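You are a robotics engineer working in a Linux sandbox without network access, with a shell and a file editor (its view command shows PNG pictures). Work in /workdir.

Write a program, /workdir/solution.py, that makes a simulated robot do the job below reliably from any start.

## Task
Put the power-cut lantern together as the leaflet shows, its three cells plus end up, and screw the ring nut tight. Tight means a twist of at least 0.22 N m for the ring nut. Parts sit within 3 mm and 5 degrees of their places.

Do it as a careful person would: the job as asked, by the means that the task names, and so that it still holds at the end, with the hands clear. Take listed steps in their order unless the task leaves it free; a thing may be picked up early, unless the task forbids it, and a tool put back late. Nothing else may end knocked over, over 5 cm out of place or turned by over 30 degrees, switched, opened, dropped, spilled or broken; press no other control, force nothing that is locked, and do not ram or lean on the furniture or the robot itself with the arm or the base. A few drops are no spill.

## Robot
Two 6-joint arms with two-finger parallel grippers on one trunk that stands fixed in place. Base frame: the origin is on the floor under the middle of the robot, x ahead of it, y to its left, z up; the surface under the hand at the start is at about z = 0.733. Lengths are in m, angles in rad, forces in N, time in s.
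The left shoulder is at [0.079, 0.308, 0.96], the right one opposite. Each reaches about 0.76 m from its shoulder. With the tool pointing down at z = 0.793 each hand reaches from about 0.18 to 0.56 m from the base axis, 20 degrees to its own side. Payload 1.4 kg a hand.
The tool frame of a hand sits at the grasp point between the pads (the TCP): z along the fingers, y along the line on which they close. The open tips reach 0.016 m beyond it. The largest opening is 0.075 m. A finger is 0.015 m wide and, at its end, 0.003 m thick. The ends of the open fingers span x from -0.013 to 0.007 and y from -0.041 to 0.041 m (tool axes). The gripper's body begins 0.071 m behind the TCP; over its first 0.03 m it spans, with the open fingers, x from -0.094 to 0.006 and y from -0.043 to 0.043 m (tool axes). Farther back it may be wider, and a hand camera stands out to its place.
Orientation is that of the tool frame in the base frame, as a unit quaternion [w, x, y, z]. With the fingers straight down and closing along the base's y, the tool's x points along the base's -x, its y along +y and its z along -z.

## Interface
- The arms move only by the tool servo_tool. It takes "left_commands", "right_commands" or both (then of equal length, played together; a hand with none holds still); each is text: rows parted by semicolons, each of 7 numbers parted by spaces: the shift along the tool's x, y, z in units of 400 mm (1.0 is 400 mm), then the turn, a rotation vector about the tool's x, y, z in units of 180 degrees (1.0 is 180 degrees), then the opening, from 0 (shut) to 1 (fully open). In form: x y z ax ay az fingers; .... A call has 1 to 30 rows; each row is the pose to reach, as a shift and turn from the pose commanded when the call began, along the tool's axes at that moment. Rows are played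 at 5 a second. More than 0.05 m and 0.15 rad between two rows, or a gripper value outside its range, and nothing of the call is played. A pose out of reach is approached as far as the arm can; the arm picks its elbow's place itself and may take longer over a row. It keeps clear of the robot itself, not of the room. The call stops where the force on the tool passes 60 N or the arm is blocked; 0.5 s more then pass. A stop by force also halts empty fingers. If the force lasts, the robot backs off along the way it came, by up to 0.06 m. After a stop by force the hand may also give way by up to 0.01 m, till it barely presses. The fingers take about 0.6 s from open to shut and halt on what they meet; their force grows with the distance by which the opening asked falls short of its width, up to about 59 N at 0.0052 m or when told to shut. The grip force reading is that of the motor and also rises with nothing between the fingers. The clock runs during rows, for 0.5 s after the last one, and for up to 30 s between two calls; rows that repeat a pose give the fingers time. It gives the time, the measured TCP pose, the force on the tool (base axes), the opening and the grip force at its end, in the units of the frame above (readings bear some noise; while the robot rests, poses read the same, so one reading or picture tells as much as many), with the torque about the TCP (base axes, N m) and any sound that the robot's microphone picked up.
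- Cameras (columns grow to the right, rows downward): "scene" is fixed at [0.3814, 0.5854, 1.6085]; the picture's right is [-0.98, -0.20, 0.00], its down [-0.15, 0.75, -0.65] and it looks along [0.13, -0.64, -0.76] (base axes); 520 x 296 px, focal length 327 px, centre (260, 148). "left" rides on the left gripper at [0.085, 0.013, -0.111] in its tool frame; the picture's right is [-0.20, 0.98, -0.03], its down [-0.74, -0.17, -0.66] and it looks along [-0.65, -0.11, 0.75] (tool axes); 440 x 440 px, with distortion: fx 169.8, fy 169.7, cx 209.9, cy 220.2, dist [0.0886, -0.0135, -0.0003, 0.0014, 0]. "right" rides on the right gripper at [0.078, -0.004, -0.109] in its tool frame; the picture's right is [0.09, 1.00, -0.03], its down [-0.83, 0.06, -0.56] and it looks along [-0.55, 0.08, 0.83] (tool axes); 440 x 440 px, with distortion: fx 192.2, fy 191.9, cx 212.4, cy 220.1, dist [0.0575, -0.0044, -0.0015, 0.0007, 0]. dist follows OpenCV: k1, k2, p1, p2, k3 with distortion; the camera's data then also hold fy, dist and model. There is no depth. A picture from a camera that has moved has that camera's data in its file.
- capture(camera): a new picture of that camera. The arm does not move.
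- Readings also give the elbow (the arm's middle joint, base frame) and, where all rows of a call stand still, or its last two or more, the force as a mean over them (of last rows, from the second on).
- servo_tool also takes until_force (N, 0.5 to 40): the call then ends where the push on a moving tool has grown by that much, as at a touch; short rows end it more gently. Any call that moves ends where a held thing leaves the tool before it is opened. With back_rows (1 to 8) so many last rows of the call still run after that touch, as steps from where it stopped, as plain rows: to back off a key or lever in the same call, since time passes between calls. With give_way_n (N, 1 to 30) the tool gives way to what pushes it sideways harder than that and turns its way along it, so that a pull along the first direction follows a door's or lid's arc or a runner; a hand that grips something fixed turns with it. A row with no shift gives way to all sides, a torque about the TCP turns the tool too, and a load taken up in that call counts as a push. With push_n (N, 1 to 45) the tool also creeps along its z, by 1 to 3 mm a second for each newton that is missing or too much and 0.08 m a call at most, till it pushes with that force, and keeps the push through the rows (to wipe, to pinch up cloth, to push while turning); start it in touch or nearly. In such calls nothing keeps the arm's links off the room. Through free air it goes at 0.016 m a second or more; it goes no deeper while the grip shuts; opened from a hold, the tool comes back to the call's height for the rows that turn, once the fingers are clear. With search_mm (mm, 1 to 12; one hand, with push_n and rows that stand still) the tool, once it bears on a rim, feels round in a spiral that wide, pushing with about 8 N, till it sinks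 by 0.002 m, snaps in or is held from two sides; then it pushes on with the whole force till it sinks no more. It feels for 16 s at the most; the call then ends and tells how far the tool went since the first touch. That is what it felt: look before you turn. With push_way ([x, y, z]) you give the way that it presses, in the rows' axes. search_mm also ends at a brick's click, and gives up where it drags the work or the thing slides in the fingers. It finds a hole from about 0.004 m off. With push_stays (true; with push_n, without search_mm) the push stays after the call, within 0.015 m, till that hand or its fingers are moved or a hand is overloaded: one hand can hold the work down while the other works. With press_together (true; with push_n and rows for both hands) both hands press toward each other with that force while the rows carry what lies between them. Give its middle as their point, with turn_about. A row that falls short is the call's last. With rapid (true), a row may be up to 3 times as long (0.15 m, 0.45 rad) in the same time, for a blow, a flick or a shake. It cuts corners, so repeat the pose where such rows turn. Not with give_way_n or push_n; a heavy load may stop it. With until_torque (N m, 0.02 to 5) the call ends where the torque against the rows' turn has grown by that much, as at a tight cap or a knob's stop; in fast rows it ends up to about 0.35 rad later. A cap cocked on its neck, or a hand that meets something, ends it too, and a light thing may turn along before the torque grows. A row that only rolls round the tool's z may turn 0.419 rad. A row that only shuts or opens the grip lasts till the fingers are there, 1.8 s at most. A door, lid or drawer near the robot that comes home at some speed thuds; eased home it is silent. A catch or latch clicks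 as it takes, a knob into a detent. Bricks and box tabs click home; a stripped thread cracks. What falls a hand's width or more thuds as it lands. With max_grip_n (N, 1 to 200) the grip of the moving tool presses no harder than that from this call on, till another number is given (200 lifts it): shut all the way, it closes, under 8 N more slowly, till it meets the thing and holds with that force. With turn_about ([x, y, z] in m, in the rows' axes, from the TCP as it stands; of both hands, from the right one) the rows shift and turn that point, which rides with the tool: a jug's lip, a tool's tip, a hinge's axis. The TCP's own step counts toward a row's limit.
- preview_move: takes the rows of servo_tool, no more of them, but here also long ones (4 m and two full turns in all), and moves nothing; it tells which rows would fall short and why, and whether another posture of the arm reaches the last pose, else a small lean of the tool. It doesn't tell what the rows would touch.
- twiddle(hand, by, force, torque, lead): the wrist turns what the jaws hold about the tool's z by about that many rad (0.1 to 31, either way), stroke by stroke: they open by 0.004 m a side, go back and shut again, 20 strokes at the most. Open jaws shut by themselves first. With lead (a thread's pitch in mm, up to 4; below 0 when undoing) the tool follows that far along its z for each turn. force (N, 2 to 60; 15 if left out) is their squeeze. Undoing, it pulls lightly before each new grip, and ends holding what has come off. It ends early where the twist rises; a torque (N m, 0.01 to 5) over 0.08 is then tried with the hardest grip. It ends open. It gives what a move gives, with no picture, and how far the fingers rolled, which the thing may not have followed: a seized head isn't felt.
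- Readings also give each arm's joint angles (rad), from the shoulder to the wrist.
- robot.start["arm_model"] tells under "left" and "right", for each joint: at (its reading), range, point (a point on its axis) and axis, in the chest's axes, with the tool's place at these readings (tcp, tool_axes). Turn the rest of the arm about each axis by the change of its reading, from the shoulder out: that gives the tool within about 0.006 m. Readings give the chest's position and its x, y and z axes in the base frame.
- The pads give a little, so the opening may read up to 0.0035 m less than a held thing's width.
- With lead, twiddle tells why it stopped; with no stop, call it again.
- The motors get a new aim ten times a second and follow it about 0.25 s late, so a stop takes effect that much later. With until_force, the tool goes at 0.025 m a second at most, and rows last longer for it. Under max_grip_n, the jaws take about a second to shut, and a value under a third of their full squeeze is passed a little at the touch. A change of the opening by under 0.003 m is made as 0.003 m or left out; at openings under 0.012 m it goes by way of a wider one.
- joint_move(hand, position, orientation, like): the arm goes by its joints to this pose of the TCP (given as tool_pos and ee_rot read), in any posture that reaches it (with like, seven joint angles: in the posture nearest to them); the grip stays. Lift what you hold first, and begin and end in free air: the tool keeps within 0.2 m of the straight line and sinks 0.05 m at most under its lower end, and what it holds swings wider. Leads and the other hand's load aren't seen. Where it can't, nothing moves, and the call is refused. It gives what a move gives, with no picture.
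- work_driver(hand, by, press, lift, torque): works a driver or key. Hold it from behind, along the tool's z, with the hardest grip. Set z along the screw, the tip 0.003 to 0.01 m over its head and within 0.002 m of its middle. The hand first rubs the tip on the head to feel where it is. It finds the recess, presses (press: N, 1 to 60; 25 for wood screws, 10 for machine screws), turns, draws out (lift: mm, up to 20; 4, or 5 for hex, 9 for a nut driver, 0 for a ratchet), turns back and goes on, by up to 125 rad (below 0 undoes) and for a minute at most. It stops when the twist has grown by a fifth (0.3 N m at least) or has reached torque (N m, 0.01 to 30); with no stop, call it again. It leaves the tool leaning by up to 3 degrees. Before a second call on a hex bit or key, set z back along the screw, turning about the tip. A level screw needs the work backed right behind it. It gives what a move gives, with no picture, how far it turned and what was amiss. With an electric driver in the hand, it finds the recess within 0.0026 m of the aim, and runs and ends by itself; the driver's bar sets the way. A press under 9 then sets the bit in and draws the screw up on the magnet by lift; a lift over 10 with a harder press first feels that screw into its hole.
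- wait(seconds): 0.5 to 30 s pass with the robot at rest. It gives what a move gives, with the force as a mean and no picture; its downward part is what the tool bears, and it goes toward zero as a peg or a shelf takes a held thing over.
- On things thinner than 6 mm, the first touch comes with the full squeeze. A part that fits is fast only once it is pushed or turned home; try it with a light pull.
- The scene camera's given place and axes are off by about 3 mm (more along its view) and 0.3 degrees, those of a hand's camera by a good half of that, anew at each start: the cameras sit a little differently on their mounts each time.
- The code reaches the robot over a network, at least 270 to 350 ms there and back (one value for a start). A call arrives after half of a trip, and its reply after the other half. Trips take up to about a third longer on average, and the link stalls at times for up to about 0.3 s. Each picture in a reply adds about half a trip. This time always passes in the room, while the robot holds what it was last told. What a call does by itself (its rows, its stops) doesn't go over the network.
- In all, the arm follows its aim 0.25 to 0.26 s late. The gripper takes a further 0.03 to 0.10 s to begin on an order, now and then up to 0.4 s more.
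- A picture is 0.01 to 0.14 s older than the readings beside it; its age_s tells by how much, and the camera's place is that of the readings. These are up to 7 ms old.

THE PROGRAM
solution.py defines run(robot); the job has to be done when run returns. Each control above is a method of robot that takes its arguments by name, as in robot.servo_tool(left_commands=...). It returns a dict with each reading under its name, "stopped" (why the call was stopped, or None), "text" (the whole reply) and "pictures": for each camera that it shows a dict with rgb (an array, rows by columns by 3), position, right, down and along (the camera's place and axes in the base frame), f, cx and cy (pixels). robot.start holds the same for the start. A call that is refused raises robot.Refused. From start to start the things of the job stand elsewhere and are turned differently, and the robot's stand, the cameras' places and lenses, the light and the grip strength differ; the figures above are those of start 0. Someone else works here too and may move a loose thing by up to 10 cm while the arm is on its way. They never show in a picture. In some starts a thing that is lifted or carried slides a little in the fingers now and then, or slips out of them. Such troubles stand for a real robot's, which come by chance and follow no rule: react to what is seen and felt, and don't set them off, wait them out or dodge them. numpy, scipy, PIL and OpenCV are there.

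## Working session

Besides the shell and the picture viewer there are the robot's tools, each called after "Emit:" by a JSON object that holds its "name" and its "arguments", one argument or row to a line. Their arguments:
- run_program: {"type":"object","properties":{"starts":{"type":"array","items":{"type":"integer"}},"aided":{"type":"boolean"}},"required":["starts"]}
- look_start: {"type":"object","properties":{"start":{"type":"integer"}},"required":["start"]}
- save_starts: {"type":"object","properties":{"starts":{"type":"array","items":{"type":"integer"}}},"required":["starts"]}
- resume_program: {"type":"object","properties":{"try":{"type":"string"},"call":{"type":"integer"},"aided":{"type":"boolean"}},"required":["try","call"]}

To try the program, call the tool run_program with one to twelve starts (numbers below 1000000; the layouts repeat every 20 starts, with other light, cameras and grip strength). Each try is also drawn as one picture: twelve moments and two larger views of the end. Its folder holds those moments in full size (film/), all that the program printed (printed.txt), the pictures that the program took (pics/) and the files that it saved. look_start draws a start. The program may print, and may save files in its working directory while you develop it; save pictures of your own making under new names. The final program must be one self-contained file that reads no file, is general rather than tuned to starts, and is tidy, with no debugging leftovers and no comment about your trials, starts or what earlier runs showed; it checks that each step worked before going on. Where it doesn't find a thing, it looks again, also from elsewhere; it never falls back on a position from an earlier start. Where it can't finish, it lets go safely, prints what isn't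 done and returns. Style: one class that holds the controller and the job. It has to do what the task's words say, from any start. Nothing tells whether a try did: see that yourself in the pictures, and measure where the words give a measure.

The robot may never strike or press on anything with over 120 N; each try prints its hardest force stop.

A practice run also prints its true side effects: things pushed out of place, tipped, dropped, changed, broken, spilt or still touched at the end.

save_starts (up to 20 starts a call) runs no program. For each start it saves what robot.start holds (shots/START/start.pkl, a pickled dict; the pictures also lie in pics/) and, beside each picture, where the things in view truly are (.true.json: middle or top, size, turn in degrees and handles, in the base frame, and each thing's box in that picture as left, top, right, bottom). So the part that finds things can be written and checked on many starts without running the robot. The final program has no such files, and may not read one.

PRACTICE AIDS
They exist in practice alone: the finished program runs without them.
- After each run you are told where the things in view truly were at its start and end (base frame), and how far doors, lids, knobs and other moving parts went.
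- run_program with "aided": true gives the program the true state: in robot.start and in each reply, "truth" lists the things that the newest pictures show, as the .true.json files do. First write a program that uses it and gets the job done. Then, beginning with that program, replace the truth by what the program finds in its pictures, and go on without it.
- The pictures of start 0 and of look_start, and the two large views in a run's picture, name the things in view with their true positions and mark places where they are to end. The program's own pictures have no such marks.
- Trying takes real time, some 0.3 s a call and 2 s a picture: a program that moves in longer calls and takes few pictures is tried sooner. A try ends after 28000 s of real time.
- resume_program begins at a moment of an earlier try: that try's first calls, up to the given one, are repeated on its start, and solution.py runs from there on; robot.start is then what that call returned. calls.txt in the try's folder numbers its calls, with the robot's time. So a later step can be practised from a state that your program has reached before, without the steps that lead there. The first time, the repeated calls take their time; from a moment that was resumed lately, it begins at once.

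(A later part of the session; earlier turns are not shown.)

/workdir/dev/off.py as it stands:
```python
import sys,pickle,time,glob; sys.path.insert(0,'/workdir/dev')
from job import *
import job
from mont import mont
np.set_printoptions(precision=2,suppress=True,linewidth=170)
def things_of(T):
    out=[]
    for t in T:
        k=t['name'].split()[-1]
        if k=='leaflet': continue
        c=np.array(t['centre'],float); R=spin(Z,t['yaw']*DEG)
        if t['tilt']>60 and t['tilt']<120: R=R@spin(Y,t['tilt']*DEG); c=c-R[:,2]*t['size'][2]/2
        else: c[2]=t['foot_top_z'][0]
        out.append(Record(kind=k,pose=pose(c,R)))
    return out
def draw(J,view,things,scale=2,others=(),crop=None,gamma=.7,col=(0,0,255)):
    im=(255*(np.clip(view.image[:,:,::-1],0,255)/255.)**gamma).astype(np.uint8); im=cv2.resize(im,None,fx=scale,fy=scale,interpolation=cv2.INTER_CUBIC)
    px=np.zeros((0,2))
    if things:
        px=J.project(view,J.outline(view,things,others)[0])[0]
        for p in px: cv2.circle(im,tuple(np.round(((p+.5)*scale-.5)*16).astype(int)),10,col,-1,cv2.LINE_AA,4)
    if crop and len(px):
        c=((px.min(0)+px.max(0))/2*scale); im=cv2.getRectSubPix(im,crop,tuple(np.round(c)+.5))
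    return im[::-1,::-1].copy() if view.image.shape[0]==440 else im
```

```bash
cd /workdir; cat src/58_look.py src/90_main.py
```

```text
    # ---------------------------------------------------------------- looking

    def look(self, camera, *restless):
        """Take a picture and learn from it; the restless things may have slid or been shoved meanwhile."""
        view = self.snap(camera)
        self.views = self.views[-11:] + [view]
        self.catch(view, self.table, self.doubt)
        for thing in restless:
            creep, jump = (HELD_CREEP, HELD_JUMP) if self.holder(thing) else (LOOSE_CREEP, LOOSE_JUMP)
            self.doubt = self.loosened(thing, creep)
            self.catch(view, thing, self.loosened(thing, jump))
        self.fit(view)
        for thing in self.things:
            if thing.parent is self.table and (trace := self.trace([view], thing)) is not None:
                thing.misses = (thing.misses + (LOST if trace < NO_TRACE else 1)) * (trace < LEAST_TRACE)
        return view

    def trace(self, views, thing):
        """From 0 to 1: how well the edges in the views, strong or faint, follow a thing's outline, if it shows."""
        marks = []
        for view in views:
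            points, tangents, _ = self.outline(view, self.riders(thing), self.others(thing), 3)
            if len(points):
                pixels, across = self.edge_pixels(view, points[None], tangents[None])
                found = self.sample(view.maps.edges, pixels)
                marks += list(self.alignment(found, across)[0] / (norm(found[0], axis=1) + 0.05))
        return np.mean(marks) if len(marks) > 25 else None

    def check(self, camera, *things):
        """Look at things that have to be about where they were; nothing else may be lost either."""
        self.look(camera, *things)
        for thing in things:
            if not self.grips(arm, thing) if (arm := self.holder(thing)) else thing.misses:
                thing.misses = LOST
        for thing in self.things:
            if thing.misses >= LOST:
                raise RuntimeError(f"the {thing.kind} isn't where it was")

    def missing(self):
        return [part for part in self.parts if part not in self.things]

    def discover(self, kinds, least, fallen):
        """Search the recent views for missing parts of these kinds, upright or else fallen over."""
        for kind in kinds:
            for part in (part for part in self.missing() if part.kind == kind):
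                stances = {False, kind == "nut" or fallen and PARTS[kind].side > 0}
                found = max((self.search(self.views, kind, lying) for lying in stances), key=lambda trial: trial.likeness)
                if found.likeness < least:
                    break
                self.attach(part, self.table, found.pose, self.rest_doubt(found.pose))

    @staticmethod
    def rest_doubt(where):
        """How far, in mm and degrees, a thing on the table may be from the pose first given to it."""
        return [5, 5, 0, 0, 0, 8] if where[2, 2] > 0.5 else [5, 5, 1, 2, 2, 10]

    def lookout(self, arm, number):
        x, y, z, yaw, tilt = LOOKOUTS[number]
        return self.solve(arm, pose([x, arm.side * y, z], aim(arm.side * yaw * DEG, tilt * DEG)))[0]

    def look_about(self, number):
        """Take a picture with each empty hand from one of its lookouts."""
        for arm in self.arms:
            if not self.load(arm) and self.crowding(arm, self.lookout(arm, number)[None]) > 0:
                self.travel(arm, self.lookout(arm, number))
                self.look(arm.camera)

    def first_survey(self):
        """Find the parts, and learn the errors of the arms and cameras on the way."""
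        for arm in self.arms:
            self.travel(arm, self.lookout(arm, 0))
        view = self.look(self.scene)
        self.discover(SEARCH_ORDER[:4], 0.35, False)
        self.fit(view)
        for number in range(len(LOOKOUTS)):
            self.look_about(number)
            if number >= 2:
                self.discover(SEARCH_ORDER, 0.25, False)
        if self.missing():
            self.survey()
        places = np.array([self.middle(part)[:2] for part in self.parts])
        bare = self.bareness(self.outside(places) < 0.03)
        self.room = FREE_BORDER - self.outside(np.r_[places, ROBOT_SIDES])
        self.room[bare > 0] = np.maximum(self.room, bare)[bare > 0]
        self.spots = CHART[(self.outside(np.r_[places, CHART[bare > 0.08, :2]]) < 1 * MM) & (self.room > 0.08)]

    @staticmethod
    def outside(corners):
        """How far each place of the chart lies outside the patch that these corners span."""
        borders = ConvexHull(corners).equations
        return (CHART[..., :2] @ borders[:, :2].T + borders[:, 2]).max(-1)

    def bareness(self, known):
        """How far around each place of the chart the table looks as it does in a known patch."""
        points, votes = CHART + self.table.pose[2, 3] * Z, 0
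        near_parts = self.gaps(self.things, points) < 0.06
        for view in self.views:
            seen, pixels = self.visible(view, points, self.things, False), self.project(view, points)[0]
            if np.count_nonzero(seen & known) > 25:
                tints = self.sample(view.maps.tints, pixels)
                grain = self.sample(cv2.blur(norm(view.maps.edges, axis=2), (9, 9)), pixels)
                alike = norm((tints - np.median(tints[seen & known], 0)) / TABLE_TINT_SPREAD, axis=-1) < 1
                alike &= near_parts | (grain < np.median(grain[seen & known]) + 0.1)
                votes = votes + seen * (alike - 0.6)
        return (distance_transform_edt(np.pad(known | (votes > 0), 1))[1:-1, 1:-1] - 0.5) * CHART_STEP

    def survey(self):
        """Look anew for whatever is missing or wasn't seen in its place."""
        self.views = self.views[-1:]
        for number in range(len(LOOKOUTS)):
            self.look_about(number)
            if number == 0:
                self.look(self.scene)
            for thing in self.things:
                if thing.misses and thing.parent is self.table:
                    self.forget(thing)
            if number >= 1:
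                self.discover(SEARCH_ORDER, 0.25 if number > 1 else 0.4, True)
            if not self.missing():
                return
        for part in self.missing():
            if part is self.base or not self.seen_seated(part):
                raise RuntimeError(f"the {part.kind} is nowhere to be seen")

    def seen_seated(self, part):
        """Whether the recent views show a missing part in its place in the lantern; it is then put down as fitted."""
        for seat in self.seats(part.kind) * (part.kind == self.loose()[0].kind):
            for spun in pose(ORIGIN, spin(Z, np.arange(0, 180, 30) * DEG)):
                self.attach(part, self.base, self.base.pose @ seat @ spun, SEAT_DOUBT)
                if (self.trace(self.views, part) or 0) > LEAST_TRACE:
                    return True
                self.forget(part)
        return False

    # ---------------------------------------------------------------- the job

    def loose(self):
        """The parts that are still to be fitted, in the leaflet's order."""
        return [part for part in self.parts[1:] if part.parent is not self.base]

    def next_leg(self, due):
        """The best leg toward the lantern for one of these like parts; the hardest seat is filled first."""
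        seats = self.base.pose @ self.seats(due[0].kind)
        costs = [self.holds(due[0].kind, seat, True, self.riders(self.base))[0].min() for seat in seats]
        for seat in seats[np.argsort(costs)[::-1]]:
            leg = min((self.route(part, [seat], True) for part in due), key=lambda leg: leg.cost)
            if leg.cost < HOPELESS:
                break
        return leg

    def clearing(self, part):
        """A leg that takes away something that stands in the way of gripping a part, if there is such a thing."""
        def free(things):
            return np.isfinite(self.holds(part.kind, part.pose, False, things)[0].min())

        movable = [other for other in self.loose() + [self.base] * (part.kind != "nut") if other is not part]
        rest, gone = self.others(part), []
        for other in sorted(movable, key=lambda other: norm(place_of(other.pose - part.pose)) + (other is self.base)):
            if not free(rest):
                rest, gone = [thing for thing in rest if thing not in self.riders(other)], [other] + gone
        for other in gone if free(rest) else []:
            goals = [goal for goal in self.rests(other) if norm(place_of(goal - other.pose)) > 0.1
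                     and free(rest + self.laden(Record(kind=other.kind, pose=goal)))]
            if goals and np.isfinite((leg := self.route(other, goals, False)).cost):
                return leg
        return None

    def plan(self):
        """The next leg of the job; None if the part that is due has to be dragged nearer first.

        Before each part, till the hood covers the rod, the base may be carried to a better place.
        """
        loose = self.loose()
        due = [part for part in loose if part.kind == loose[0].kind]
        for part in filter(self.holder, self.things):
            if part in due:
                return self.next_leg([part])
            return part is self.base and self.better_site(loose) or self.route(part, self.rests(part), False)
        if self.sited > len(loose) > 1 and (leg := self.better_site(loose)):
            return leg
        self.sited = len(loose)
        if (leg := self.next_leg(due)).cost < HOPELESS:
            return leg
        return self.clearing(due[0]) or (self.better_site(loose) if len(loose) > 1 else None)

    def advance(self):
        """Do the next step of the job."""
        if self.spots is None:
            self.first_survey()
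        elif self.missing() or any(thing.misses >= LOST for thing in self.things):
            self.survey()
        if not self.loose():
            self.screw(self.parts[-1])
        elif not (leg := self.plan()):
            self.drag(self.loose()[0])
        else:
            if not self.holder(leg.part):
                self.pick(leg.arm, leg.part, leg.grasp)
            if leg.seated:
                self.insert(leg.arm, leg.part, min(self.seats(leg.part.kind), key=lambda seat: norm(self.base.pose @ seat - leg.goal)))
            else:
                self.put_down(leg.arm, leg.part, leg.goal)

    def recover(self, arm):
        """After a mishap: find out what an arm still holds, and get its hand free."""
        load = self.load(arm)
        self.set_fingers(arm, 0 if load else min(self.width(arm) + 0.012, FULL_OPENING), GRIP_FORCE)
        if load and self.grips(arm, load):
            return self.hoist(arm, load)
        if load:
            for seat in self.seats(load.kind):
                if norm(place_of(self.base.pose @ seat - load.pose)[:2]) < 0.01:
                    return self.leave(arm, load, seat)
            self.forget(load)
        if arm.lift or self.crowding(arm, arm.angles[None]) < 0.01:
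            self.slide(arm, pose(self.way_back(arm.hand.pose)) @ arm.hand.pose, lift=0)

    def retire(self, arm):
        """Put down what an arm holds, and take it out of the way."""
        if load := self.load(arm):
            self.put_down(arm, load, self.route(load, self.rests(load), False).goal)
        self.park(arm)

    def work(self):
        """Do the job, and print what isn't done if it can't be finished."""
        mishaps, retries = (RuntimeError, self.robot.Refused), 0
        for _ in range(MOST_STEPS):
            try:
                self.advance()
                retries = 0
            except mishaps as mishap:
                print(f"A step went wrong: {mishap}.")
                retries += 1
                for arm in self.arms:
                    with suppress(*mishaps):
                        self.recover(arm)
            if self.tight or retries > MOST_RETRIES:
                break
        for arm in self.arms:
            with suppress(*mishaps):
                self.retire(arm)
        undone = [f"fitting the {part.kind}" for part in self.loose()] + ["tightening the nut"]
        print("The lantern is put together and its nut is tight." if self.tight else f"Not done: {', '.join(undone)}.")


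def run(robot):
    LanternJob(robot).work()
```

```bash
cd /workdir; cat src/50_vision.py src/55_search.py
```

```text
    # ---------------------------------------------------------------- pictures

    @staticmethod
    def camera_pose(picture):
        axes = np.array([picture["right"], picture["down"], picture["along"]]).T
        return pose(picture["position"], turn(twist(axes)))

    def snap(self, camera):
        """A new picture with its camera's data and the balls of the arms that may stand in its way."""
        picture = self.robot.capture(camera=camera.name)["pictures"][camera.name]
        screens = []
        for arm in self.arms:
            centres, radii = self.body_balls(arm, arm.angles, self.width(arm))
            screens.append(np.c_[carry(inverse(camera.pose), centres), 1.2 * radii + 2 * MM])
        image = cv2.GaussianBlur(np.asarray(picture["rgb"], np.float32), (0, 0), 0.6)
        return Record(camera=camera, pose=camera.pose, image=image, maps=self.make_maps(image),
                      screens=np.vstack(screens), lens=np.asarray(picture.get("dist", np.zeros(5))),
                      focus=np.array([picture["f"], picture.get("fy", picture["f"])]),
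                      centre=np.array([picture["cx"], picture["cy"]]) - 0.5)

    @staticmethod
    def make_maps(image):
        """Per pixel: the edge's strength and doubled direction, and the colour as in TINTS."""
        scale = 3 + 0.06 * image.mean(2, keepdims=True)
        dx, dy = (cv2.Sobel(image, cv2.CV_32F, a, 1 - a) / 8 / scale for a in (1, 0))
        power = 1 + (dx * dx + dy * dy).sum(2)
        red, green, blue = np.moveaxis(np.log(image + 6), 2, 0)
        return Record(edges=np.dstack([(dx * dx - dy * dy).sum(2) / power, 2 * (dx * dy).sum(2) / power]),
                      tints=np.dstack([(red + green + blue) / 3, red - green, green - blue]))

    @staticmethod
    def project(view, points):
        """Pixels of points, and whether each lies in the picture."""
        local = (points - place_of(view.pose)) @ axes_of(view.pose)
        depth = np.maximum(local[..., 2], 1e-3)
        x, y = np.clip(local[..., 0] / depth, -3, 3), np.clip(local[..., 1] / depth, -3, 3)
        k1, k2, p1, p2, k3 = view.lens
        r2 = x * x + y * y
        scale = 1 + r2 * (k1 + r2 * (k2 + r2 * k3))
        pixels = view.centre + view.focus * np.stack(
            [x * scale + 2 * p1 * x * y + p2 * (r2 + 2 * x * x),
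             y * scale + 2 * p2 * x * y + p1 * (r2 + 2 * y * y)], -1)
        size = np.array(view.image.shape[1::-1])
        return pixels, (local[..., 2] > 0.02) & (r2 < 2.6) & ((pixels > 2) & (pixels < size - 3)).all(-1)

    @staticmethod
    def sample(image, pixels, method=cv2.INTER_LINEAR):
        return cv2.remap(image, pixels.astype(np.float32), None, method, borderMode=cv2.BORDER_REPLICATE)

    @staticmethod
    def screened(points, balls):
        """Whether a ball stands between the origin and each point."""
        balls = balls[norm(balls[:, :3], axis=1) > 1.3 * balls[:, 3]]
        along = np.clip(unit(points) @ balls[:, :3].T, 0, norm(points, axis=-1, keepdims=True))
        return ((balls[:, :3] ** 2).sum(1) + along * (along - 2 * unit(points) @ balls[:, :3].T)
                < balls[:, 3] ** 2).any(-1)

    def visible(self, view, points, things=(), through_glass=True):
        """Whether each point is in the picture, behind no arm and none of the things."""
        seen = self.project(view, points)[1]
        seen[seen] = ~self.screened(carry(inverse(view.pose), points[seen]), view.screens)
        for thing in things:
            for solid, frame in self.pieces(thing):
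                if not (solid.clear and through_glass) and seen.any():
                    back = inverse(frame)
                    seen[seen] = ~self.solid_hides(solid, carry(back, place_of(view.pose)),
                                                   carry(back, points[seen]))
        return seen

    def outline(self, view, things, others=(), pitch=2.5):
        """Points, tangents and the things' numbers along their visible edges, about pitch pixels apart."""
        edges = [np.zeros((0, 10))]
        for number, thing in enumerate(things):
            for solid, frame in self.pieces(thing):
                eye = carry(inverse(frame), place_of(view.pose))
                spacing = pitch * max(norm(eye - Z * solid.points[:, 1].mean()), 0.08) / view.focus[0]
                points, tangents, normals = self.solid_edges(solid, eye, spacing)
                edges.append(np.c_[carry(frame, points), tangents @ axes_of(frame).T,
                                   carry(frame, points + 0.15 * MM * normals), [number] * len(points)])
        edges = np.vstack(edges)
        edges = edges[self.visible(view, edges[:, 6:9], [*things, *others])]
        return edges[:, :3], edges[:, 3:6], edges[:, 9].astype(int)

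    def edge_pixels(self, view, points, tangents):
        """Pixels of edge points and the directions across the edges there."""
        pixels = self.project(view, points)[0]
        along = unit(self.project(view, points + 0.1 * MM * tangents)[0] - pixels)
        return pixels, along[..., ::-1] * [1, -1]

    # ---------------------------------------------------------------- fitting

    def crossings(self, view, pixels, across, span):
        """Offsets and strengths (0 to 1) of the edges met across each pixel, within span."""
        offsets = np.arange(-span - 1.5, span + 1.6, 0.5)
        lines = pixels[:, None] + offsets[:, None] * across[:, None]
        along = across[:, None, ::-1] * [1, -1]
        colour = sum(self.sample(view.image, lines + side * along, cv2.INTER_CUBIC)
                     for side in (-1, 0, 1)) / 3
        slope = norm(colour[:, 2:] - colour[:, :-2], axis=2)
        left, middle, right = slope[:, :-2], slope[:, 1:-1], slope[:, 2:]
        peak = (middle > left) & (middle >= right)
        shift = 0.25 * (right - left) / np.maximum(2 * middle - left - right, 1e-6)
        contrast = (middle / (3 + 0.06 * colour[:, 2:-2].mean(2))) ** 2
        return offsets[2:-2] + peak * shift, peak * contrast / (1 + contrast)

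    def edge_slopes(self, view, things):
        """Pixels and cross directions of the things' edges, and how far they move with each slot."""
        points, tangents, owners = self.outline(view, things)
        pixels, across = self.edge_pixels(view, points, tangents)
        moved = self.project(view, points[:, None] + 1e-5 * np.eye(3))[0] - pixels[:, None]
        shifts = (moved * across[:, None]).sum(2) / 1e-5
        steps = np.hstack([shifts, np.cross(points, shifts)])
        slopes = -steps @ self.slopes(view.camera, ORIGIN)
        for number, thing in enumerate(things):
            slopes[owners == number] += steps[owners == number] @ self.slopes(thing, ORIGIN)
        return pixels, across, slopes

    def fit(self, view):
        """Correct the filter till the things' outlines lie on the edges of the newest picture."""
        total, doubt = np.zeros(len(self.doubt)), self.doubt
        for span in (10, 5, 3, 2):
            pixels, across, slopes = self.edge_slopes(view, self.things)
            if len(pixels) == 0:
                break
            offsets, strengths = self.crossings(view, pixels, across, span)
            expected = np.sqrt(np.abs((slopes @ self.doubt * slopes).sum(1, keepdims=True)))
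            change = 0 * total
            for blur in np.geomspace(span / 2, max(span / 6, 0.5), 6):
                blur = np.minimum(blur, 0.6 + 1.2 * expected)
                shares = strengths * np.exp(-0.5 * ((offsets - (slopes @ change)[:, None]) / blur) ** 2)
                weights = shares / (0.25 + shares.sum(1, keepdims=True)) / (2 * blur) ** 2
                stiffness = (slopes.T * weights.sum(1)) @ slopes
                doubt = np.linalg.solve(np.eye(len(total)) + self.doubt @ stiffness, self.doubt)
                change = doubt @ (slopes.T @ (weights * offsets).sum(1) + stiffness @ total) - total
            self.correct(change)
            total, view.pose = total + change, view.camera.pose
        self.doubt = (doubt + doubt.T) / 2

    # ---------------------------------------------------------------- finding

    def faces(self, thing, eye):
        """Points on the faces of a thing that are turned to the eye, each followed by its tint."""
        found, patch = [], (RINGS[thing.kind][0][1] * MM / 4) ** 2
        for solid, frame in self.pieces(thing):
            for start, end, normal, colour in zip(solid.points, solid.points[1:], solid.normals, solid.colours):
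                order = np.arange(round(np.pi * (start[0] + end[0]) * norm(end - start) / patch))
                radius, height = (start + np.outer((order + 0.5) / max(len(order), 1), end - start) + 0.2 * MM * normal).T
                out = np.c_[np.cos(2.4 * order), np.sin(2.4 * order), 0 * order]
                points = carry(frame, out * radius[:, None] + Z * height[:, None])
                normals = (out * normal[0] + Z * normal[1]) @ axes_of(frame).T
                points = points[(unit(eye - points) * normals).sum(1) > 0.25]
                aloft = solid.clear and frame[2, 3] > self.table.pose[2, 3] + 0.03
                found.append(np.c_[points, np.tile(ANY_TINT if aloft else TINTS[colour], (len(points), 1))])
        return np.vstack(found)

    def sketch(self, view, things, others):
        """A sample of the edges and coloured spots that things show in a view."""
        points, tangents, _ = self.outline(view, things, others, 3)
        spots = np.vstack([np.zeros((0, 9))] + [self.faces(thing, place_of(view.pose)) for thing in things])
        spots = spots[self.visible(view, spots[:, :3], [*things, *others], False)]
        spots, step = spots[::len(spots) // 80 + 1], len(points) // 160 + 1
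        return Record(points=points[::step], tangents=tangents[::step], spots=spots[:, :3], tints=spots[:, 3:])

    def laden(self, trial):
        """A part at a trial pose, and if it is the base, what is fitted to it."""
        return [trial] + [Record(kind=thing.kind, pose=trial.pose @ thing.local) for thing in self.things
                          if trial.kind == "base" and thing.parent is self.base]

    def stock_sketch(self, kind, slant, distance):
        """The sketch of a lone part in its own axes, as seen from its x side, slant away from its top."""
        things = self.laden(Record(kind=kind, pose=np.eye(4)))
        if (key := (kind, len(things), slant, distance)) not in self.sketches:
            axes = spin(Y, slant + np.pi)
            eye = pose(PARTS[kind].middle * MM * Z - distance * axes[:, 2], axes)
            focus = 3.2 * distance / np.sqrt(RINGS[kind][0][1]) / MM
            view = Record(pose=eye, image=np.zeros((9999, 9999, 0)), screens=np.zeros((0, 4)),
                          lens=np.zeros(5), focus=np.full(2, focus), centre=np.full(2, 5000))
            self.sketches[key] = self.sketch(view, things, ())
        return self.sketches[key]

    @staticmethod
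    def alignment(edges, across):
        """The strengths of edges, counted the less the more they are turned from their expected directions."""
        u, v = across[..., 0], across[..., 1]
        return edges[..., 0] * (u * u - v * v) + edges[..., 1] * 2 * u * v

    def likeness(self, view, sketch, motions):
        """From 0 to 1: how well the sketch suits the picture after each of the motions."""
        if len(sketch.points) == 0 or len(sketch.spots) == 0:
            return np.zeros(len(motions))
        if len(motions) > 500:
            return np.concatenate([self.likeness(view, sketch, half) for half in np.array_split(motions, 2)])
        pixels, across = self.edge_pixels(view, carry(motions, sketch.points),
                                          sketch.tangents @ np.swapaxes(axes_of(motions), 1, 2))
        edges = self.alignment(self.sample(view.maps.edges, pixels), across).mean(1)
        found = self.sample(view.maps.tints, self.project(view, carry(motions, sketch.spots))[0])
        misses = (((found - sketch.tints[:, :3]) / sketch.tints[:, 3:]) ** 2).sum(2)
        return (0.15 + edges) * (1 / (1 + misses ** 3 / 4)).mean(1)

    def glance(self, view, kind, poses):
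        """The likeness of a part at each of many poses, by stock sketches that ignore its spin."""
        eyes = (inverse(poses) @ view.pose)[:, :3, 3] - PARTS[kind].middle * MM * Z
        poses = poses @ pose(ORIGIN, spin(Z, np.arctan2(eyes[:, 1], eyes[:, 0])))
        bins, owners = np.unique(np.round(np.c_[np.arccos(unit(eyes)[:, 2]) / 0.15,
                                                np.log(norm(eyes, axis=1)) / 0.5]), axis=0, return_inverse=True)
        scores = np.zeros(len(poses))
        for number, (slant, distance) in enumerate(bins):
            sketch = self.stock_sketch(kind, 0.15 * slant, np.exp(0.5 * distance))
            scores[owners.ravel() == number] = self.likeness(view, sketch, poses[owners.ravel() == number])
        return scores

    def resting(self, kind, places, yaws, lying):
        """Poses of a part with its middle over places: upright, or lying with its top toward yaws."""
        part = PARTS[kind]
        height = self.table.pose[2, 3] + (part.side if lying else part.middle) * MM
        axes = spin(Z, yaws) @ spin(Y, np.pi / 2 * lying)
        return pose(places * [1, 1, 0] + height * Z, axes) @ pose(-part.middle * MM * Z)

    @staticmethod
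    def middle(thing):
        return place_of(thing.pose @ pose(PARTS[thing.kind].middle * MM * Z))

    def footroom(self, kind, places, others):
        """The gap between a part whose middle is at each of the places and the nearest other thing."""
        gaps = [norm((places - self.middle(thing))[..., :2], axis=-1) - RINGS[thing.kind][0][1] * MM
                for thing in others if thing.parent is self.table]
        return np.min(gaps + [np.ones(places.shape[:-1])], 0) - RINGS[kind][0][1] * MM

    def likely_places(self, view, kind, height, others):
        """Free places over the table, some pixels apart, where a picture shows one of a part's colours."""
        eye, step = place_of(view.pose), 1.8 / view.focus[0]
        bearing, slant = grid(np.arange(0, 2 * np.pi, step), np.tan(np.arange(step, 1.3, step)))
        places = eye + (eye[2] - height) * (np.c_[slant * np.cos(bearing), slant * np.sin(bearing), 0 * slant] - Z)
        places = places[(np.abs(places[:, :2] - [0.53, 0]) < [0.36, 0.62]).all(1)]
        places = places[self.project(view, places)[1]]
        colours = {colour for solid, _ in self.pieces(Record(kind=kind, pose=np.eye(4))) for colour in solid.colours}
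        suits = sum(norm((view.maps.tints - TINTS[colour][:3]) / TINTS[colour][3:], axis=2) < 1.5
                    for colour in colours - {"m"})
        column, row = np.round(self.project(view, places)[0]).astype(int).T
        places = places[cv2.blur(suits.astype(np.float32), (7, 7))[row, column] > 0.3]
        return places[self.visible(view, places, others) & (self.footroom(kind, places, others) > -4 * MM)]

    def proposals(self, view, kind, lying, others):
        """The few poses on the table at which a part suits one picture best."""
        height = self.middle(Record(kind=kind, pose=self.resting(kind, ORIGIN, 0, lying)))[2]
        places = self.likely_places(view, kind, height, others)
        if len(places) == 0:
            return []
        which, yaws = grid(np.arange(len(places)), np.arange(0, 360, 20) * DEG if lying else [0])
        poses = self.resting(kind, places[which], yaws, lying)
        scores, best = self.glance(view, kind, poses), []
        for _ in range(4):
            best.append(poses[scores.argmax()])
            scores[norm(places[which] - places[which[scores.argmax()]], axis=1) < 0.02] = -1
        return best

    def judge(self, views, thing, others, motions=np.eye(4)[None]):
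        """A thing's likeness after each of the motions, as a mean over the views that show it."""
        total, weights = 0, len(views)
        for view in views:
            sketch = self.sketch(view, self.laden(thing), others)
            weight = np.sqrt(len(sketch.points))
            total, weights = total + weight * self.likeness(view, sketch, motions), weights + weight
        return total / weights

    def polish(self, views, kind, where, others):
        """The pose on the table near where at which a part suits the views best, with its likeness."""
        trial = Record(kind=kind, pose=where)
        middle, lying = PARTS[kind].middle * MM * Z, where[2, 2] < 0.5
        turns = {"base": grid([0], np.arange(0, 360, 12)), "nut": grid([0, 180 * lying], [0, 45, 90, 135])}
        for scale in (1, 0.5, 0.25):
            steps = self.random.normal(size=(150, 6)) * scale * MM_DEG * [3, 3, 0, 0, 0, 14 * lying]
            motions = nudge(steps, self.middle(trial))
            scores = self.judge(views, trial, others, motions)
            trial.pose, trial.likeness = motions[scores.argmax()] @ trial.pose, scores.max()
            if scale == 1 and kind in turns:
                trial = max((Record(kind=kind, pose=trial.pose @ nudge(np.r_[ORIGIN, X * flip * DEG], middle)
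                                    @ pose(ORIGIN, spin(Z, angle * DEG))) for flip, angle in zip(*turns[kind])),
                            key=lambda turned: self.judge(views, turned, others)[0])
        return trial

    def search(self, views, kind, lying):
        """The best pose on the table for a missing part in these views, with its likeness."""
        others = self.others(self.base) if kind == "base" else self.things
        poses = np.array([where for view in views for where in self.proposals(view, kind, lying, others)])
        if len(poses) == 0:
            return Record(likeness=0)
        middles = place_of(poses @ pose(PARTS[kind].middle * MM * Z))
        shown = np.array([self.visible(view, middles, others) for view in views])
        scores = (shown * [self.glance(view, kind, poses) for view in views]).sum(0) / (shown.sum(0) + len(views) / 5)
        trials = []
        for _ in range(2):
            trials.append(self.polish(views, kind, poses[scores.argmax()], others))
            scores[norm(middles - middles[scores.argmax()], axis=1) < 0.02] = -1
        return max(trials, key=lambda trial: trial.likeness)

    def catch(self, view, frame, doubt):
        """Shift the things on a frame, within a covariance, if that makes them suit the picture clearly better."""
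        sketch = self.sketch(view, self.riders(frame), self.others(frame))
        if len(sketch.points) < 20 or len(sketch.spots) < 12:
            return
        slopes = self.slopes(frame, ORIGIN) - self.slopes(view.camera, ORIGIN)
        variances, ways = np.linalg.eigh(slopes @ doubt @ slopes.T)
        changes = doubt @ slopes.T @ (ways / np.sqrt(np.abs(variances) + 1e-14))
        ways = (slopes @ changes).T
        pixels = self.project(view, carry(nudge(np.vstack([0 * ways[0], 0.01 * ways])), sketch.points))[0]
        mixes, sizes, _ = np.linalg.svd((pixels[1:] - pixels[0]).reshape(6, -1) * 100, full_matrices=False)
        sizes /= np.sqrt(len(sketch.points))
        if sizes[0] < 2:
            return
        shares = np.transpose(grid(*(np.linspace(-3.3, 3.3, int(3 * size) | 1) * (size > 0.7) for size in sizes[:3])))
        shares = np.vstack([ORIGIN, shares[norm(shares, axis=1) < 3.6]]) @ mixes.T[:3]
        scores = self.likeness(view, sketch, nudge(shares @ ways)) - 0.002 * (shares ** 2).sum(1)
        if scores.max() > 1.15 * scores[0] + 0.02:
            self.doubt = doubt
            self.correct(changes @ shares[scores.argmax()])
            view.pose = view.camera.pose
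```

```bash
cd /workdir; cat src/70_handle.py src/80_nut.py
```

```text
    # ---------------------------------------------------------------- handling

    def park(self, arm):
        if np.abs(arm.angles - self.lookout(arm, 0)).max() > 0.1:
            self.travel(arm, self.lookout(arm, 0))

    def settle(self, arm, tool, within):
        """Bring the fingers to a pose, by small steps once near, as the joints stick and slip."""
        for _ in range(4):
            miss = carry(tool, PAD) - carry(arm.hand.pose, PAD)
            if norm(miss * [1, 1, 0.6]) < within:
                break
            self.slide(arm, tool, 0.008)

    def grips(self, arm, part):
        """Whether the fingers stand as far apart as this part is wide."""
        return -4.5 < self.width(arm) / MM - PARTS[part.kind].width < 4

    def pick(self, arm, part, grasp):
        """Grip a part and lift it."""
        self.park(self.other(arm))
        arm.opening = self.gape(part.kind)
        tool = part.pose @ grasp
        self.travel(arm, self.solve(arm, pose(self.way_back(tool)) @ tool)[0])
        self.check(arm.camera, part)
        self.slide(arm, pose(self.way_back(tool) / 4) @ part.pose @ grasp)
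        self.check(arm.camera, part)
        self.settle(arm, part.pose @ grasp, 1.5 * MM)
        self.set_fingers(arm, 0, GRIP_FORCE)
        if not self.grips(arm, part):
            part.misses = LOST
            raise RuntimeError(f"the grip on the {part.kind} reads {self.width(arm) / MM:.0f} mm")
        aside = carry(inverse(arm.hand.pose) @ part.pose @ grasp, PAD)[1] * arm.hand.pose[:3, 1]
        self.attach(part, arm.hand, pose(-aside) @ part.pose, [1, 0.7, 1, 1, 1, 1])
        self.hoist(arm, part)
        self.check(arm.camera, part)

    def hoist(self, arm, part):
        """Raise a held part straight up, clear of the table or of the lantern."""
        facts, place = PARTS[part.kind], place_of(inverse(self.base.pose) @ part.pose)
        inside = part is not self.base and norm(place[:2]) < 0.04
        height = (facts.seat + facts.rise) * MM - place[2] if inside else 0.04
        weight = sum(PARTS[thing.kind].weight for thing in self.riders(part))
        tool = pose(height * Z) @ arm.hand.pose
        for lift in (weight, None, None, None):
            self.slide(arm, tool, lift=lift)
            self.weigh(arm)
            if tool[2, 3] - arm.hand.pose[2, 3] < 8 * MM:
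                break

    def watch(self, worker, point, postures):
        """Bring the other hand to where its camera sees the work from the side."""
        arm = self.other(worker)
        x, y, up, yaw, tilt = self.random.uniform([0.25, -0.55, 0.12, -2, 0.3], [0.75, 0.55, 0.36, 2, 1.3], (4000, 5)).T
        tools = pose(np.c_[x, y, self.table.pose[2, 3] + up], aim(yaw, tilt))
        angles, slack = self.solve(arm, tools)
        eyes = tools @ arm.camera.local
        sights = place_of(eyes) - point
        blind = unit((place_of(worker.camera.pose) - point) * [1, 1, 0])
        merits = norm(np.cross(unit(sights), blind), axis=1) ** 2 / np.maximum(norm(sights, axis=1), 0.22)
        merits *= (slack > 0.1) * np.exp(-0.1 * norm(angles - self.lookout(arm, 0), axis=1) ** 2)
        marks = np.vstack([point + 0.03 * np.eye(3), point - 0.03 * np.eye(3), carry(self.base.pose, 2 * CUP_PLACES)])
        seen = carry(inverse(eyes), marks)
        merits *= (norm(seen[..., :2], axis=2) < seen[..., 2]).all(1)
        some = np.argsort(-merits)[:min(400, np.count_nonzero(merits))]
        merits[some] *= self.crowding(arm, angles[some], postures) > 0.03
        for number in some:
            balls = np.vstack([np.c_[self.body_balls(each, posture, self.width(each))]
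                               for each, posture in ((worker, worker.angles), (arm, angles[number]))])
            eye = place_of(eyes[number])
            merits[number] *= (1 - self.screened(marks - eye, balls - np.r_[eye, -6 * MM]).mean()) ** 2
        if len(some) and merits[some].max() > 0:
            self.travel(arm, angles[some[merits[some].argmax()]])

    def over(self, part, goal, height):
        """The pose of the tool that holds a part in line with a goal, so high above it."""
        righted = turn(np.cross(part.pose[:3, 2], goal[:3, 2])) @ axes_of(part.pose)
        return pose(place_of(goal) + height * Z, righted) @ inverse(part.local)

    def bring(self, arm, part, goal, seated):
        """Carry a part over a goal."""
        cost, tool = self.landing(part, goal, seated)
        if np.isinf(cost):
            raise RuntimeError(f"the {part.kind} can't be put down as it is held")
        self.park(self.other(arm))
        self.travel(arm, self.solve(arm, pose(self.rise(part.kind, seated) * Z) @ tool)[0])
        self.weigh(arm)

    def release(self, arm, opening):
        """Open the fingers and back away."""
        self.set_fingers(arm, opening)
        self.slide(arm, pose(self.way_back(arm.hand.pose)) @ arm.hand.pose, lift=0)

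    def put_down(self, arm, part, goal):
        """Set a held part on the table."""
        self.bring(arm, part, goal, False)
        self.check(arm.camera, part)
        self.slide(arm, self.over(part, goal, 8 * MM))
        self.check(arm.camera, part)
        self.slide(arm, self.over(part, goal, -5 * MM), 0.003)
        where = self.over(part, pose(place_of(part.pose - goal) * [1, 1, 0]) @ goal, 0) @ part.local
        self.attach(part, self.table, where, self.rest_doubt(where))
        self.release(arm, self.gape(part.kind))
        self.check(arm.camera, part)

    def height(self, part, seat):
        """How high a part is above a seat that is given in the base's axes."""
        return place_of(inverse(self.base.pose @ seat) @ part.pose)[2]

    def tie(self, part, seat):
        """Learn that a held part is in line with its seat, and so may have drawn the base along."""
        self.doubt = self.loosened(self.base, LOOSE_CREEP)
        middle = self.middle(part)
        slopes = self.slopes(part, middle) - self.slopes(self.base, middle)
        self.learn(slopes[:2], (place_of(self.base.pose @ seat) - middle)[:2], 1 * MM)

    def feel(self, arm, tool, depth, sway):
        """Go down from a pose, in a zigzag.

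        A part that lands on a rim slides off the way that the arm yields, so begin on the other side.
        """
        way = unit(self.jacobian(arm.angles, PAD)[:3] @ self.bearing(arm, arm.angles) * [1, 1, 0])
        depths = np.arange(-3 * MM, depth, 0.7 * MM)
        sways = sway * np.interp(depths / depth, [-0.3, -0.1, 0.7, 0.95], [0, 1, 1, 0])
        shifts = sways[:, None] * (np.outer(np.sin(depths / (0.7 * MM)), np.cross(Z, way)) - 1.3 * way)
        self.follow(arm, self.solve(arm, pose(shifts - np.outer(depths, Z)) @ tool)[0])

    def lower(self, arm, part, seat, height):
        """Bring a part to a height over its seat, by stages in which it must not stick."""
        start, goal = self.height(part, seat), self.base.pose @ seat
        for stage in np.linspace(start, height, int(max(start - height, 0) / 0.036) + 2)[1:]:
            self.slide(arm, self.over(part, goal, stage), 0.01)
            if (short := self.height(part, seat) - stage) > 14 * MM:
                self.feel(arm, self.over(part, goal, stage + short), short + 5 * MM, 3 * MM)
            if self.height(part, seat) - stage > 14 * MM:
                raise RuntimeError(f"the {part.kind} sticks")

    def thread(self, arm, part, seat, gate, restless):
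        """Bring a part down through a narrow gate, watched from two sides."""
        for sway in np.array([0, 1.5, 2, 0, 2.5, 3]) * MM:
            self.lower(arm, part, seat, gate + 8 * MM)
            self.check(self.other(arm).camera, *restless)
            self.check(arm.camera, part)
            self.settle(arm, self.over(part, self.base.pose @ seat, gate + 4.5 * MM), 1.2 * MM + sway / 2)
            self.feel(arm, self.over(part, self.base.pose @ seat, gate), min(15 * MM, gate + 7 * MM), sway)
            if self.height(part, seat) < max(gate - 9 * MM, gate / 2):
                return self.tie(part, seat)
        raise RuntimeError(f"the {part.kind} doesn't go in")

    def insert(self, arm, part, seat):
        """Put a held part into its seat, which is given in the base's axes."""
        gates, watcher = np.array(PARTS[part.kind].gates) * MM, self.other(arm)
        self.bring(arm, part, self.base.pose @ seat, True)
        self.check(arm.camera, part, self.base)
        tool = self.over(part, self.base.pose @ seat, 0)
        postures = self.solve(arm, pose([ORIGIN, self.way_back(tool)]) @ tool)[0]
        self.watch(arm, carry(self.base.pose @ seat, gates[0] * Z), postures)
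        self.check(watcher.camera, self.base)
        for gate, restless in zip(gates, [[self.base], []]):
            self.thread(arm, part, seat, gate, restless)
        if self.height(part, seat) > 1 * MM:
            self.lower(arm, part, seat, -6 * MM)
        for sway in np.array([2, 3, 0]) * MM:
            self.check(arm.camera, part)
            self.look(watcher.camera)
            if (height := self.height(part, seat)) < 2.8 * MM:
                return self.leave(arm, part, seat)
            self.feel(arm, self.over(part, self.base.pose @ seat, height), height + 12 * MM, sway)
        raise RuntimeError(f"the {part.kind} isn't down in its place")

    def leave(self, arm, part, seat):
        """Let go of a part in its seat, and see from two sides that it sits there."""
        self.tie(part, seat)
        self.attach(part, self.base, self.over(part, self.base.pose @ seat, 0) @ part.local, SEAT_DOUBT)
        self.release(arm, self.gape(part.kind, True))
        trace = self.trace([self.look(self.other(arm).camera, self.base), self.look(arm.camera)], part)
        if trace is not None and trace < LEAST_TRACE:
            self.forget(part)
            raise RuntimeError(f"the {part.kind} isn't seen in its place")

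    def drag(self, part):
        """Draw a part that lies out of reach nearer, with the shut fingertips over its far edge or on its top."""
        arm = min(self.arms, key=lambda arm: norm(arm.origin - place_of(part.pose)))
        way = unit((arm.origin - place_of(part.pose)) * [1, 1, 0])
        _, radius, _, top = RINGS[part.kind][-1]
        tilts, rolls, overs = grid(np.arange(30, 80, 5) * DEG, np.arange(-90, 91, 15) * DEG, [radius + 7, -1, -8])
        tools = pose(((top + 4) * Z - np.outer(overs, way)) * MM,
                     aim(np.arctan2(-way[1], -way[0]), tilts) @ spin(Z, rolls)) @ pose(-FINGERTIP)
        costs = sum(self.hardship(arm, pose(place_of(part.pose) + shift) @ tools, 0, self.others(part), leeway=1)
                    for shift in (ORIGIN, DRAG_LENGTH * way)) + 10 * tilts - overs
        if np.isinf(costs.min()):
            raise RuntimeError(f"the {part.kind} is out of reach")
        touch = tools[costs.argmin()]
        self.park(self.other(arm))
        self.set_fingers(arm, 0, GRIP_FORCE)
        self.travel(arm, self.solve(arm, pose(place_of(part.pose) + self.way_back(touch)) @ touch)[0])
        self.check(arm.camera, part)
        self.settle(arm, pose(place_of(part.pose) + 4 * MM * Z) @ touch, 3 * MM)
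        self.slide(arm, pose(place_of(part.pose)) @ touch, lift=-DRAG_FORCE)
        self.slide(arm, pose(place_of(part.pose) + DRAG_LENGTH * way) @ touch, 0.004)
        self.slide(arm, pose(0.05 * Z) @ arm.hand.pose, lift=0)
        self.forget(part)

    # ---------------------------------------------------------------- screwing

    def on_nut(self, yaws, tilt):
        """Poses of the tool that grip the nut on the rod."""
        return pose(carry(self.base.pose, self.nut_level * Z), spin(Z, yaws)) @ self.grasps("nut", tilt)

    def most_press(self, arm, angles):
        """The hardest press at which no joint yields too far."""
        return np.minimum(MOST_YIELD / np.abs(self.bearing(arm, angles)).max(-1, keepdims=True), MOST_PRESS)

    def best_stroke(self):
        """The arm, tilt and first and last yaw of a long and nearly upright clockwise stroke."""
        yaws, strokes = np.arange(200, -200, -5) * DEG, []
        for arm in self.arms:
            for tilt in np.arange(0, 65, 5) * DEG:
                angles, slack = self.solve(arm, self.on_nut(yaws, tilt))
                centres, radii = self.body_balls(arm, angles, self.gape("nut"))
                free = (slack > 0.05) & np.isfinite(self.tightness(self.clearance((), centres), radii))
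                free &= (np.abs(yaws - angles[:, 0]) < np.pi) & (angles[:, 2] > STEADY_ELBOW - 0.05)
                pressed = angles - self.most_press(arm, angles) * self.bearing(arm, angles)
                free &= ((pressed > JOINT_LOW) & (pressed < JOINT_HIGH)).all(1)
                for first, last in np.flatnonzero(np.diff(np.r_[0, free, 0])).reshape(-1, 2) - [0, 1]:
                    strokes.append(Record(merit=np.log(yaws[first] - yaws[last] + 0.01) - tilt,
                                          arm=arm, tilt=tilt, first=yaws[first], last=yaws[last]))
        if not strokes:
            raise RuntimeError("no hand can turn the nut where it is")
        return max(strokes, key=lambda stroke: stroke.merit)

    def circle(self, stroke, begin, end, **options):
        """Lead the hand around the rod from one yaw to another."""
        yaws = begin + (end - begin) * self.eased(abs(end - begin) / 0.13)
        self.follow(stroke.arm, self.solve(stroke.arm, self.on_nut(yaws, stroke.tilt))[0], **options)

    def growth(self, count):
        """By how much the last twists on the nut exceed that of its free running."""
        return np.array(self.twists[-count:]) - np.median(self.twists[:24]) if self.twists else np.zeros(1)

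    def wind(self, nut, stroke):
        """Turn the gripped nut by one stroke, or till it is tight, and give the yaw reached.

        The hand presses the lantern to the table, the harder the more the twist grows, so that it can't
        turn along. If it still does, for long and against a firm twist, the nut is tight as well.
        """
        arm, yaw = stroke.arm, stroke.first
        while yaw > stroke.last + DEG and not self.tight:
            grown = max(self.growth(3).max() - 0.05, 0)
            step = (yaw - stroke.last) / np.ceil((yaw - stroke.last) / ((41 if grown < 0.04 else 10) * DEG))
            press = min(3 + 2 * len(self.twists), 14) + 100 * grown
            self.circle(stroke, yaw, yaw - step, lift=-min(press, *self.most_press(arm, arm.angles)))
            nut.local, yaw = nut.local @ pose(-step * THREAD_LEAD * Z, spin(Z, -step)), yaw - step
            self.twists.append(self.reply[arm.name + "_moment"][2])
            self.tight = self.growth(1)[0] > TIGHT or np.median(self.growth(19)) > FIRM
        self.circle(stroke, yaw, yaw, lift=0)
        self.doubt = self.loosened(nut, [0, 0, 0.3, 0, 0, 10])
        return yaw

    def screw(self, nut):
        """Screw the nut down the rod till it is tight."""
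        stroke = self.best_stroke()
        arm, yaw = stroke.arm, (stroke.first + stroke.last) / 2
        tool = self.on_nut(yaw, stroke.tilt + 0.3)
        self.park(self.other(arm))
        arm.opening = self.gape("nut")
        self.travel(arm, self.solve(arm, pose(0.7 * self.way_back(tool)) @ tool)[0])
        self.check(arm.camera, self.base)
        self.slide(arm, self.on_nut(yaw, stroke.tilt), 0.008)
        for _ in range(int(MOST_TURNS * 2 * np.pi / (stroke.first - stroke.last + 0.1))):
            self.circle(stroke, yaw, stroke.first)
            self.check(arm.camera, self.base)
            self.settle(arm, self.on_nut(stroke.first, stroke.tilt), 2 * MM)
            self.set_fingers(arm, 0)
            if self.grips(arm, nut):
                yaw = self.wind(nut, stroke)
            else:
                # The hood's knob below the nut is wider than it, the ring above is thinner.
                self.nut_level += 2 * MM * np.sign(self.width(arm) - PARTS["nut"].width * MM)
                yaw = stroke.first
            self.set_fingers(arm, self.gape("nut"))
            if self.tight:
                self.circle(stroke, yaw, (stroke.first + stroke.last) / 2)
                return self.slide(arm, pose(0.7 * self.way_back(tool)) @ tool)
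        raise RuntimeError("the nut doesn't get tight")
```

```bash
cd /workdir; cat dev/rec.py; ls runs | tail -12; grep -nE "MISHAP|SURVEY|PICK|INSERT|PUT" runs/026_start14/log.txt | cut -c1-200 | head -60
```

```text
# dev helpers for runs: recording proxy, truth comparison
import os; os.environ['OMP_NUM_THREADS']=os.environ['OPENBLAS_NUM_THREADS']='1'
from off import *
from lib import watchdog
import traceback
class Rec:
    def __init__(s,robot): s.robot=robot; s.start=robot.start; s.Refused=robot.Refused; s.n=0; s.truth=robot.start.get('truth') or []; s.f=open('log.txt','w',buffering=1)
    def __getattr__(s,n):
        def f(**k):
            r=getattr(s.robot,n)(**k); s.n+=1; s.last=r
            if n=='capture': s.truth=r.get('truth') or []
            extra=[l for l in r['text'].split('\n') if not l.startswith(('clock','left_','right_','chest','left joints','right joints','truth')) and l.strip()]
            if extra and n!='capture': print('#%d !!'%s.n,' / '.join(extra)[:300],file=s.f)
            return r
        return f
def errors(J,T):
    T=things_of(T); o=[]
    for p in J.things:
        c=[(J.middle(p)-J.middle(t))/MM for t in T if t.kind==p.kind]
        if c: o.append('%s %.0f %.0f %.0f'%(p.kind[:3],*min(c,key=norm)))
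    return ' | '.join(o)+' missing '+str([p.kind for p in J.missing()])
class Dev(LanternJob):
    """logs every look and move to log.txt"""
    seatnow=None
    def say(s,*a): print('#%d t%.0f'%(s.robot.n,s.reply['clock']),*a,file=s.robot.f)
    def state(s): return {k:v for k,v in s.__dict__.items() if k not in('robot','views','sketches','traced')}
    def dump(s): pickle.dump(s.state(),open('state%03d.pkl'%s.robot.n,'wb'))
    @classmethod
    def again(c,R,run,call):
        s=c.__new__(c); s.__dict__.update(pickle.load(open('/workdir/runs/%s/state%03d.pkl'%(run,call),'rb'))); s.robot=R; R.n=call; s.views=[]; s.sketches={}; return s
    def rel(s):
        if s.seatnow is None: return ''
        p,seat=s.seatnow; M=inverse(s.base.pose@seat)@p.pose; d=axes_of(s.base.pose)@place_of(M)/MM; t=(p.pose[:2,2]-s.base.pose[:2,2])/DEG
        return ' rel %.1f %.1f %.1f tilt %.1f %.1f'%(*d,*t)
    def advance(s):
        s.dump(); s.say('STEP')
        try: super().advance()
        except RuntimeError as e:
            s.say('MISHAP',e,' > '.join(f.name for f in traceback.extract_tb(sys.exc_info()[2]) if 'rec.py' not in f.filename)); raise
    def insert(s,arm,part,seat):
        s.seatnow=(part,seat); s.say('INSERT',part.kind,arm.name)
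        try: super().insert(arm,part,seat); s.say('SEATED',part.kind,s.rel())
        finally: s.seatnow=None
    def put_down(s,arm,part,goal): s.say('PUT',part.kind,arm.name,goal[:3,3],goal[:3,2]); return super().put_down(arm,part,goal)
    def trace(s,views,t):
        x=super().trace(views,t); s.traced.append((t,x))
        if len(views)>1: s.say('TRACE',t.kind,x)
        return x
    def screw(s,nut):
        k=s.best_stroke(); s.say('SCREW',k.arm.name,*np.round(np.array([k.tilt,k.first,k.last])/DEG),place_of(s.base.pose)); super().screw(nut)
    def set_fingers(s,arm,*a): super().set_fingers(arm,*a); a[0] or s.say('grip %.1f'%(s.width(arm)/MM))
    def drag(s,part): s.say('DRAG',part.kind); return super().drag(part)
    def survey(s):
        s.say('SURVEY',[(t.kind,t.misses) for t in s.things if t.misses],[p.kind for p in s.missing()]); super().survey()
    def search(s,views,kind,lying):
        r=super().search(views,kind,lying); s.say('search',kind,lying,'%.2f'%r.likeness,*((s.middle(r),r.pose[:3,2]) if r.likeness else ())); return r
    def pick(s,arm,part,grasp):
        s.say('PICK',part.kind,arm.name,'angle %.0f'%(np.arccos(-grasp[2,2])/DEG),s.middle(part)); return super().pick(arm,part,grasp)
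    def catch(s,view,frame,doubt):
        b=inverse(view.camera.pose)@frame.pose; super().catch(view,frame,doubt); d=step_of(inverse(b)@inverse(view.camera.pose)@frame.pose)/MM_DEG
        if norm(d)>.01: s.caught+=' CATCH %s %s'%(getattr(frame,'kind','table'),'%.0f %.0f %.0f/%.0f %.0f %.0f'%tuple(d) if frame is not s.table else '')
    def follow(s,arm,path,*a,**k):
        try: super().follow(arm,path,*a,**k)
        finally: s.say(arm.name[0],sys._getframe(1).f_code.co_name,sys._getframe(2).f_code.co_name,'miss %.1f %.1f %.1f'%tuple((carry(arm.hand.pose,PAD)-carry(s.hand_at(arm,path[-1]),PAD))/MM),'lift %.2f w %.1f'%(arm.lift,s.width(arm)/MM),'Fz %.0f Mz %.2f'%(s.reply[arm.name+'_wrist_force'][2],s.reply[arm.name+'_moment'][2]),s.rel())
    def look(s,camera,*a):
        st=pickle.dumps((s.state(),camera,a)); s.caught=''; s.traced=[]
        b=camera.pose; v=super().look(camera,*a); n=s.robot.n; pic=dict(s.robot.last['pictures'][camera.name]); pic['rgb']=cv2.imencode('.png',np.asarray(pic['rgb'],np.uint8))[1]
        pickle.dump((st,pic,s.robot.truth),open('look%03d.pkl'%n,'wb'))
        cv2.imwrite('v%03d.jpg'%n,draw(s,v,s.things)); T=things_of(s.robot.truth); o=''
        if s.seatnow:
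            p,seat=s.seatnow; B=[t for t in T if t.kind=='base']; P=[t for t in T if t.kind==p.kind]
            if B and P: o=' true %.0f %.0f %.0f'%tuple((min((t.pose[:3,3] for t in P),key=lambda q:norm(q-p.pose[:3,3]))-B[0].pose[:3,3]-axes_of(s.base.pose)@place_of(seat))/MM)
        elif not s.loose(): o=' '.join('%s %.0f %.0f %.0f y%.0f t%.0f'%(t['name'][-4:],*np.multiply(t['centre'][:2]+t['foot_top_z'][:1],1000),t['yaw'],t['tilt']) for t in s.robot.truth if t['name'].split()[-1] in('nut','base'))
        L=' '.join('%s%s%.0f'%(t.kind[:2] if t.kind!='hood' else 'hd','*' if t in a else '',100*x) for t,x in s.traced+[(t,LanternJob.trace(s,[v],t)) for t in s.things if s.holder(t)] if x is not None and (t in a or t is s.base or s.holder(t) or x<.35))
        s.say('look',camera.name,'fix %.1f %.1f %.1f'%tuple((carry(camera.pose,.14*Z)-carry(b,.14*Z))/MM),s.rel(),o,'[',L,']',s.caught); return v
def oops():
    e=sys.exc_info(); print('EXC',' > '.join('%s:%d'%(f.name,f.lineno) for f in traceback.extract_tb(e[2]) if 'rec.py' not in f.filename),repr(e[1])[:200])
def go(robot,*at,limit=4000):
    watchdog(limit); R=Rec(robot); t=time.time()
    J=Dev.again(R,*at) if at else Dev(R)
    try: J.work()
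    except Exception: oops()
    print('real %.0f s, cpu %.0f s'%(time.time()-t,time.process_time()))
025_start15
025_start17
025_start19
025_start3
026_start14
026_start17
026_start19
026_start21
026_start24
026_start27
026_start35
026_start38
31:#19 t67 PICK base right angle 45 [ 0.5673 -0.0209  0.7462]
45:#32 t108 PUT base right [0.34   0.06   0.7262] [0. 0. 1.]
54:#40 t124 PICK cell right angle 5 [ 0.4404 -0.2289  0.7564]
63:#48 t143 INSERT cell right
83:#66 t181 PICK cell left angle 5 [0.4271 0.3003 0.7565]
87:#70 t197 MISHAP the cell isn't where it was advance > pick > check
89:#72 t200 SURVEY [('cell', 2), ('base', np.int64(1))] []
101:#81 t218 PICK cell left angle 5 [0.3935 0.2328 0.7569]
111:#90 t240 INSERT cell left
133:#109 t276 PICK cell right angle 50 [ 0.4103 -0.0832  0.7569]
144:#119 t299 INSERT cell right
164:#136 t330 PICK housing right angle 55 [0.5304 0.1372 0.7618]
174:#145 t352 INSERT housing right
208:#176 t415 PICK tower left angle 35 [0.3965 0.1587 0.7523]
212:#179 t428 MISHAP the globe isn't where it was advance > pick > check
214:#181 t431 SURVEY [('globe', np.int64(2))] []
220:#186 t438 PICK tower left angle 35 [0.3969 0.1593 0.7523]
223:#188 t444 MISHAP the globe isn't where it was advance > pick > check
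225:#190 t448 SURVEY [('globe', np.int64(2))] []
231:#195 t455 PICK tower left angle 35 [0.3968 0.1597 0.7523]
234:#197 t461 MISHAP the globe isn't where it was advance > pick > check
236:#199 t464 SURVEY [('globe', np.int64(2))] []
242:#204 t471 PICK tower left angle 35 [0.3967 0.1595 0.7522]
245:#206 t477 MISHAP the globe isn't where it was advance > pick > check
247:#208 t481 SURVEY [('globe', np.int64(2))] []
253:#213 t488 PICK tower left angle 35 [0.3967 0.1598 0.7522]
256:#215 t494 MISHAP the globe isn't where it was advance > pick > check
258:#217 t497 SURVEY [('globe', np.int64(2))] []
264:#222 t504 PICK tower left angle 35 [0.3968 0.1598 0.7522]
267:#224 t510 MISHAP the globe isn't where it was advance > pick > check
269:#226 t513 SURVEY [('globe', np.int64(2))] []
275:#231 t520 PICK tower left angle 35 [0.3967 0.1598 0.7522]
278:#233 t526 MISHAP the globe isn't where it was advance > pick > check
```

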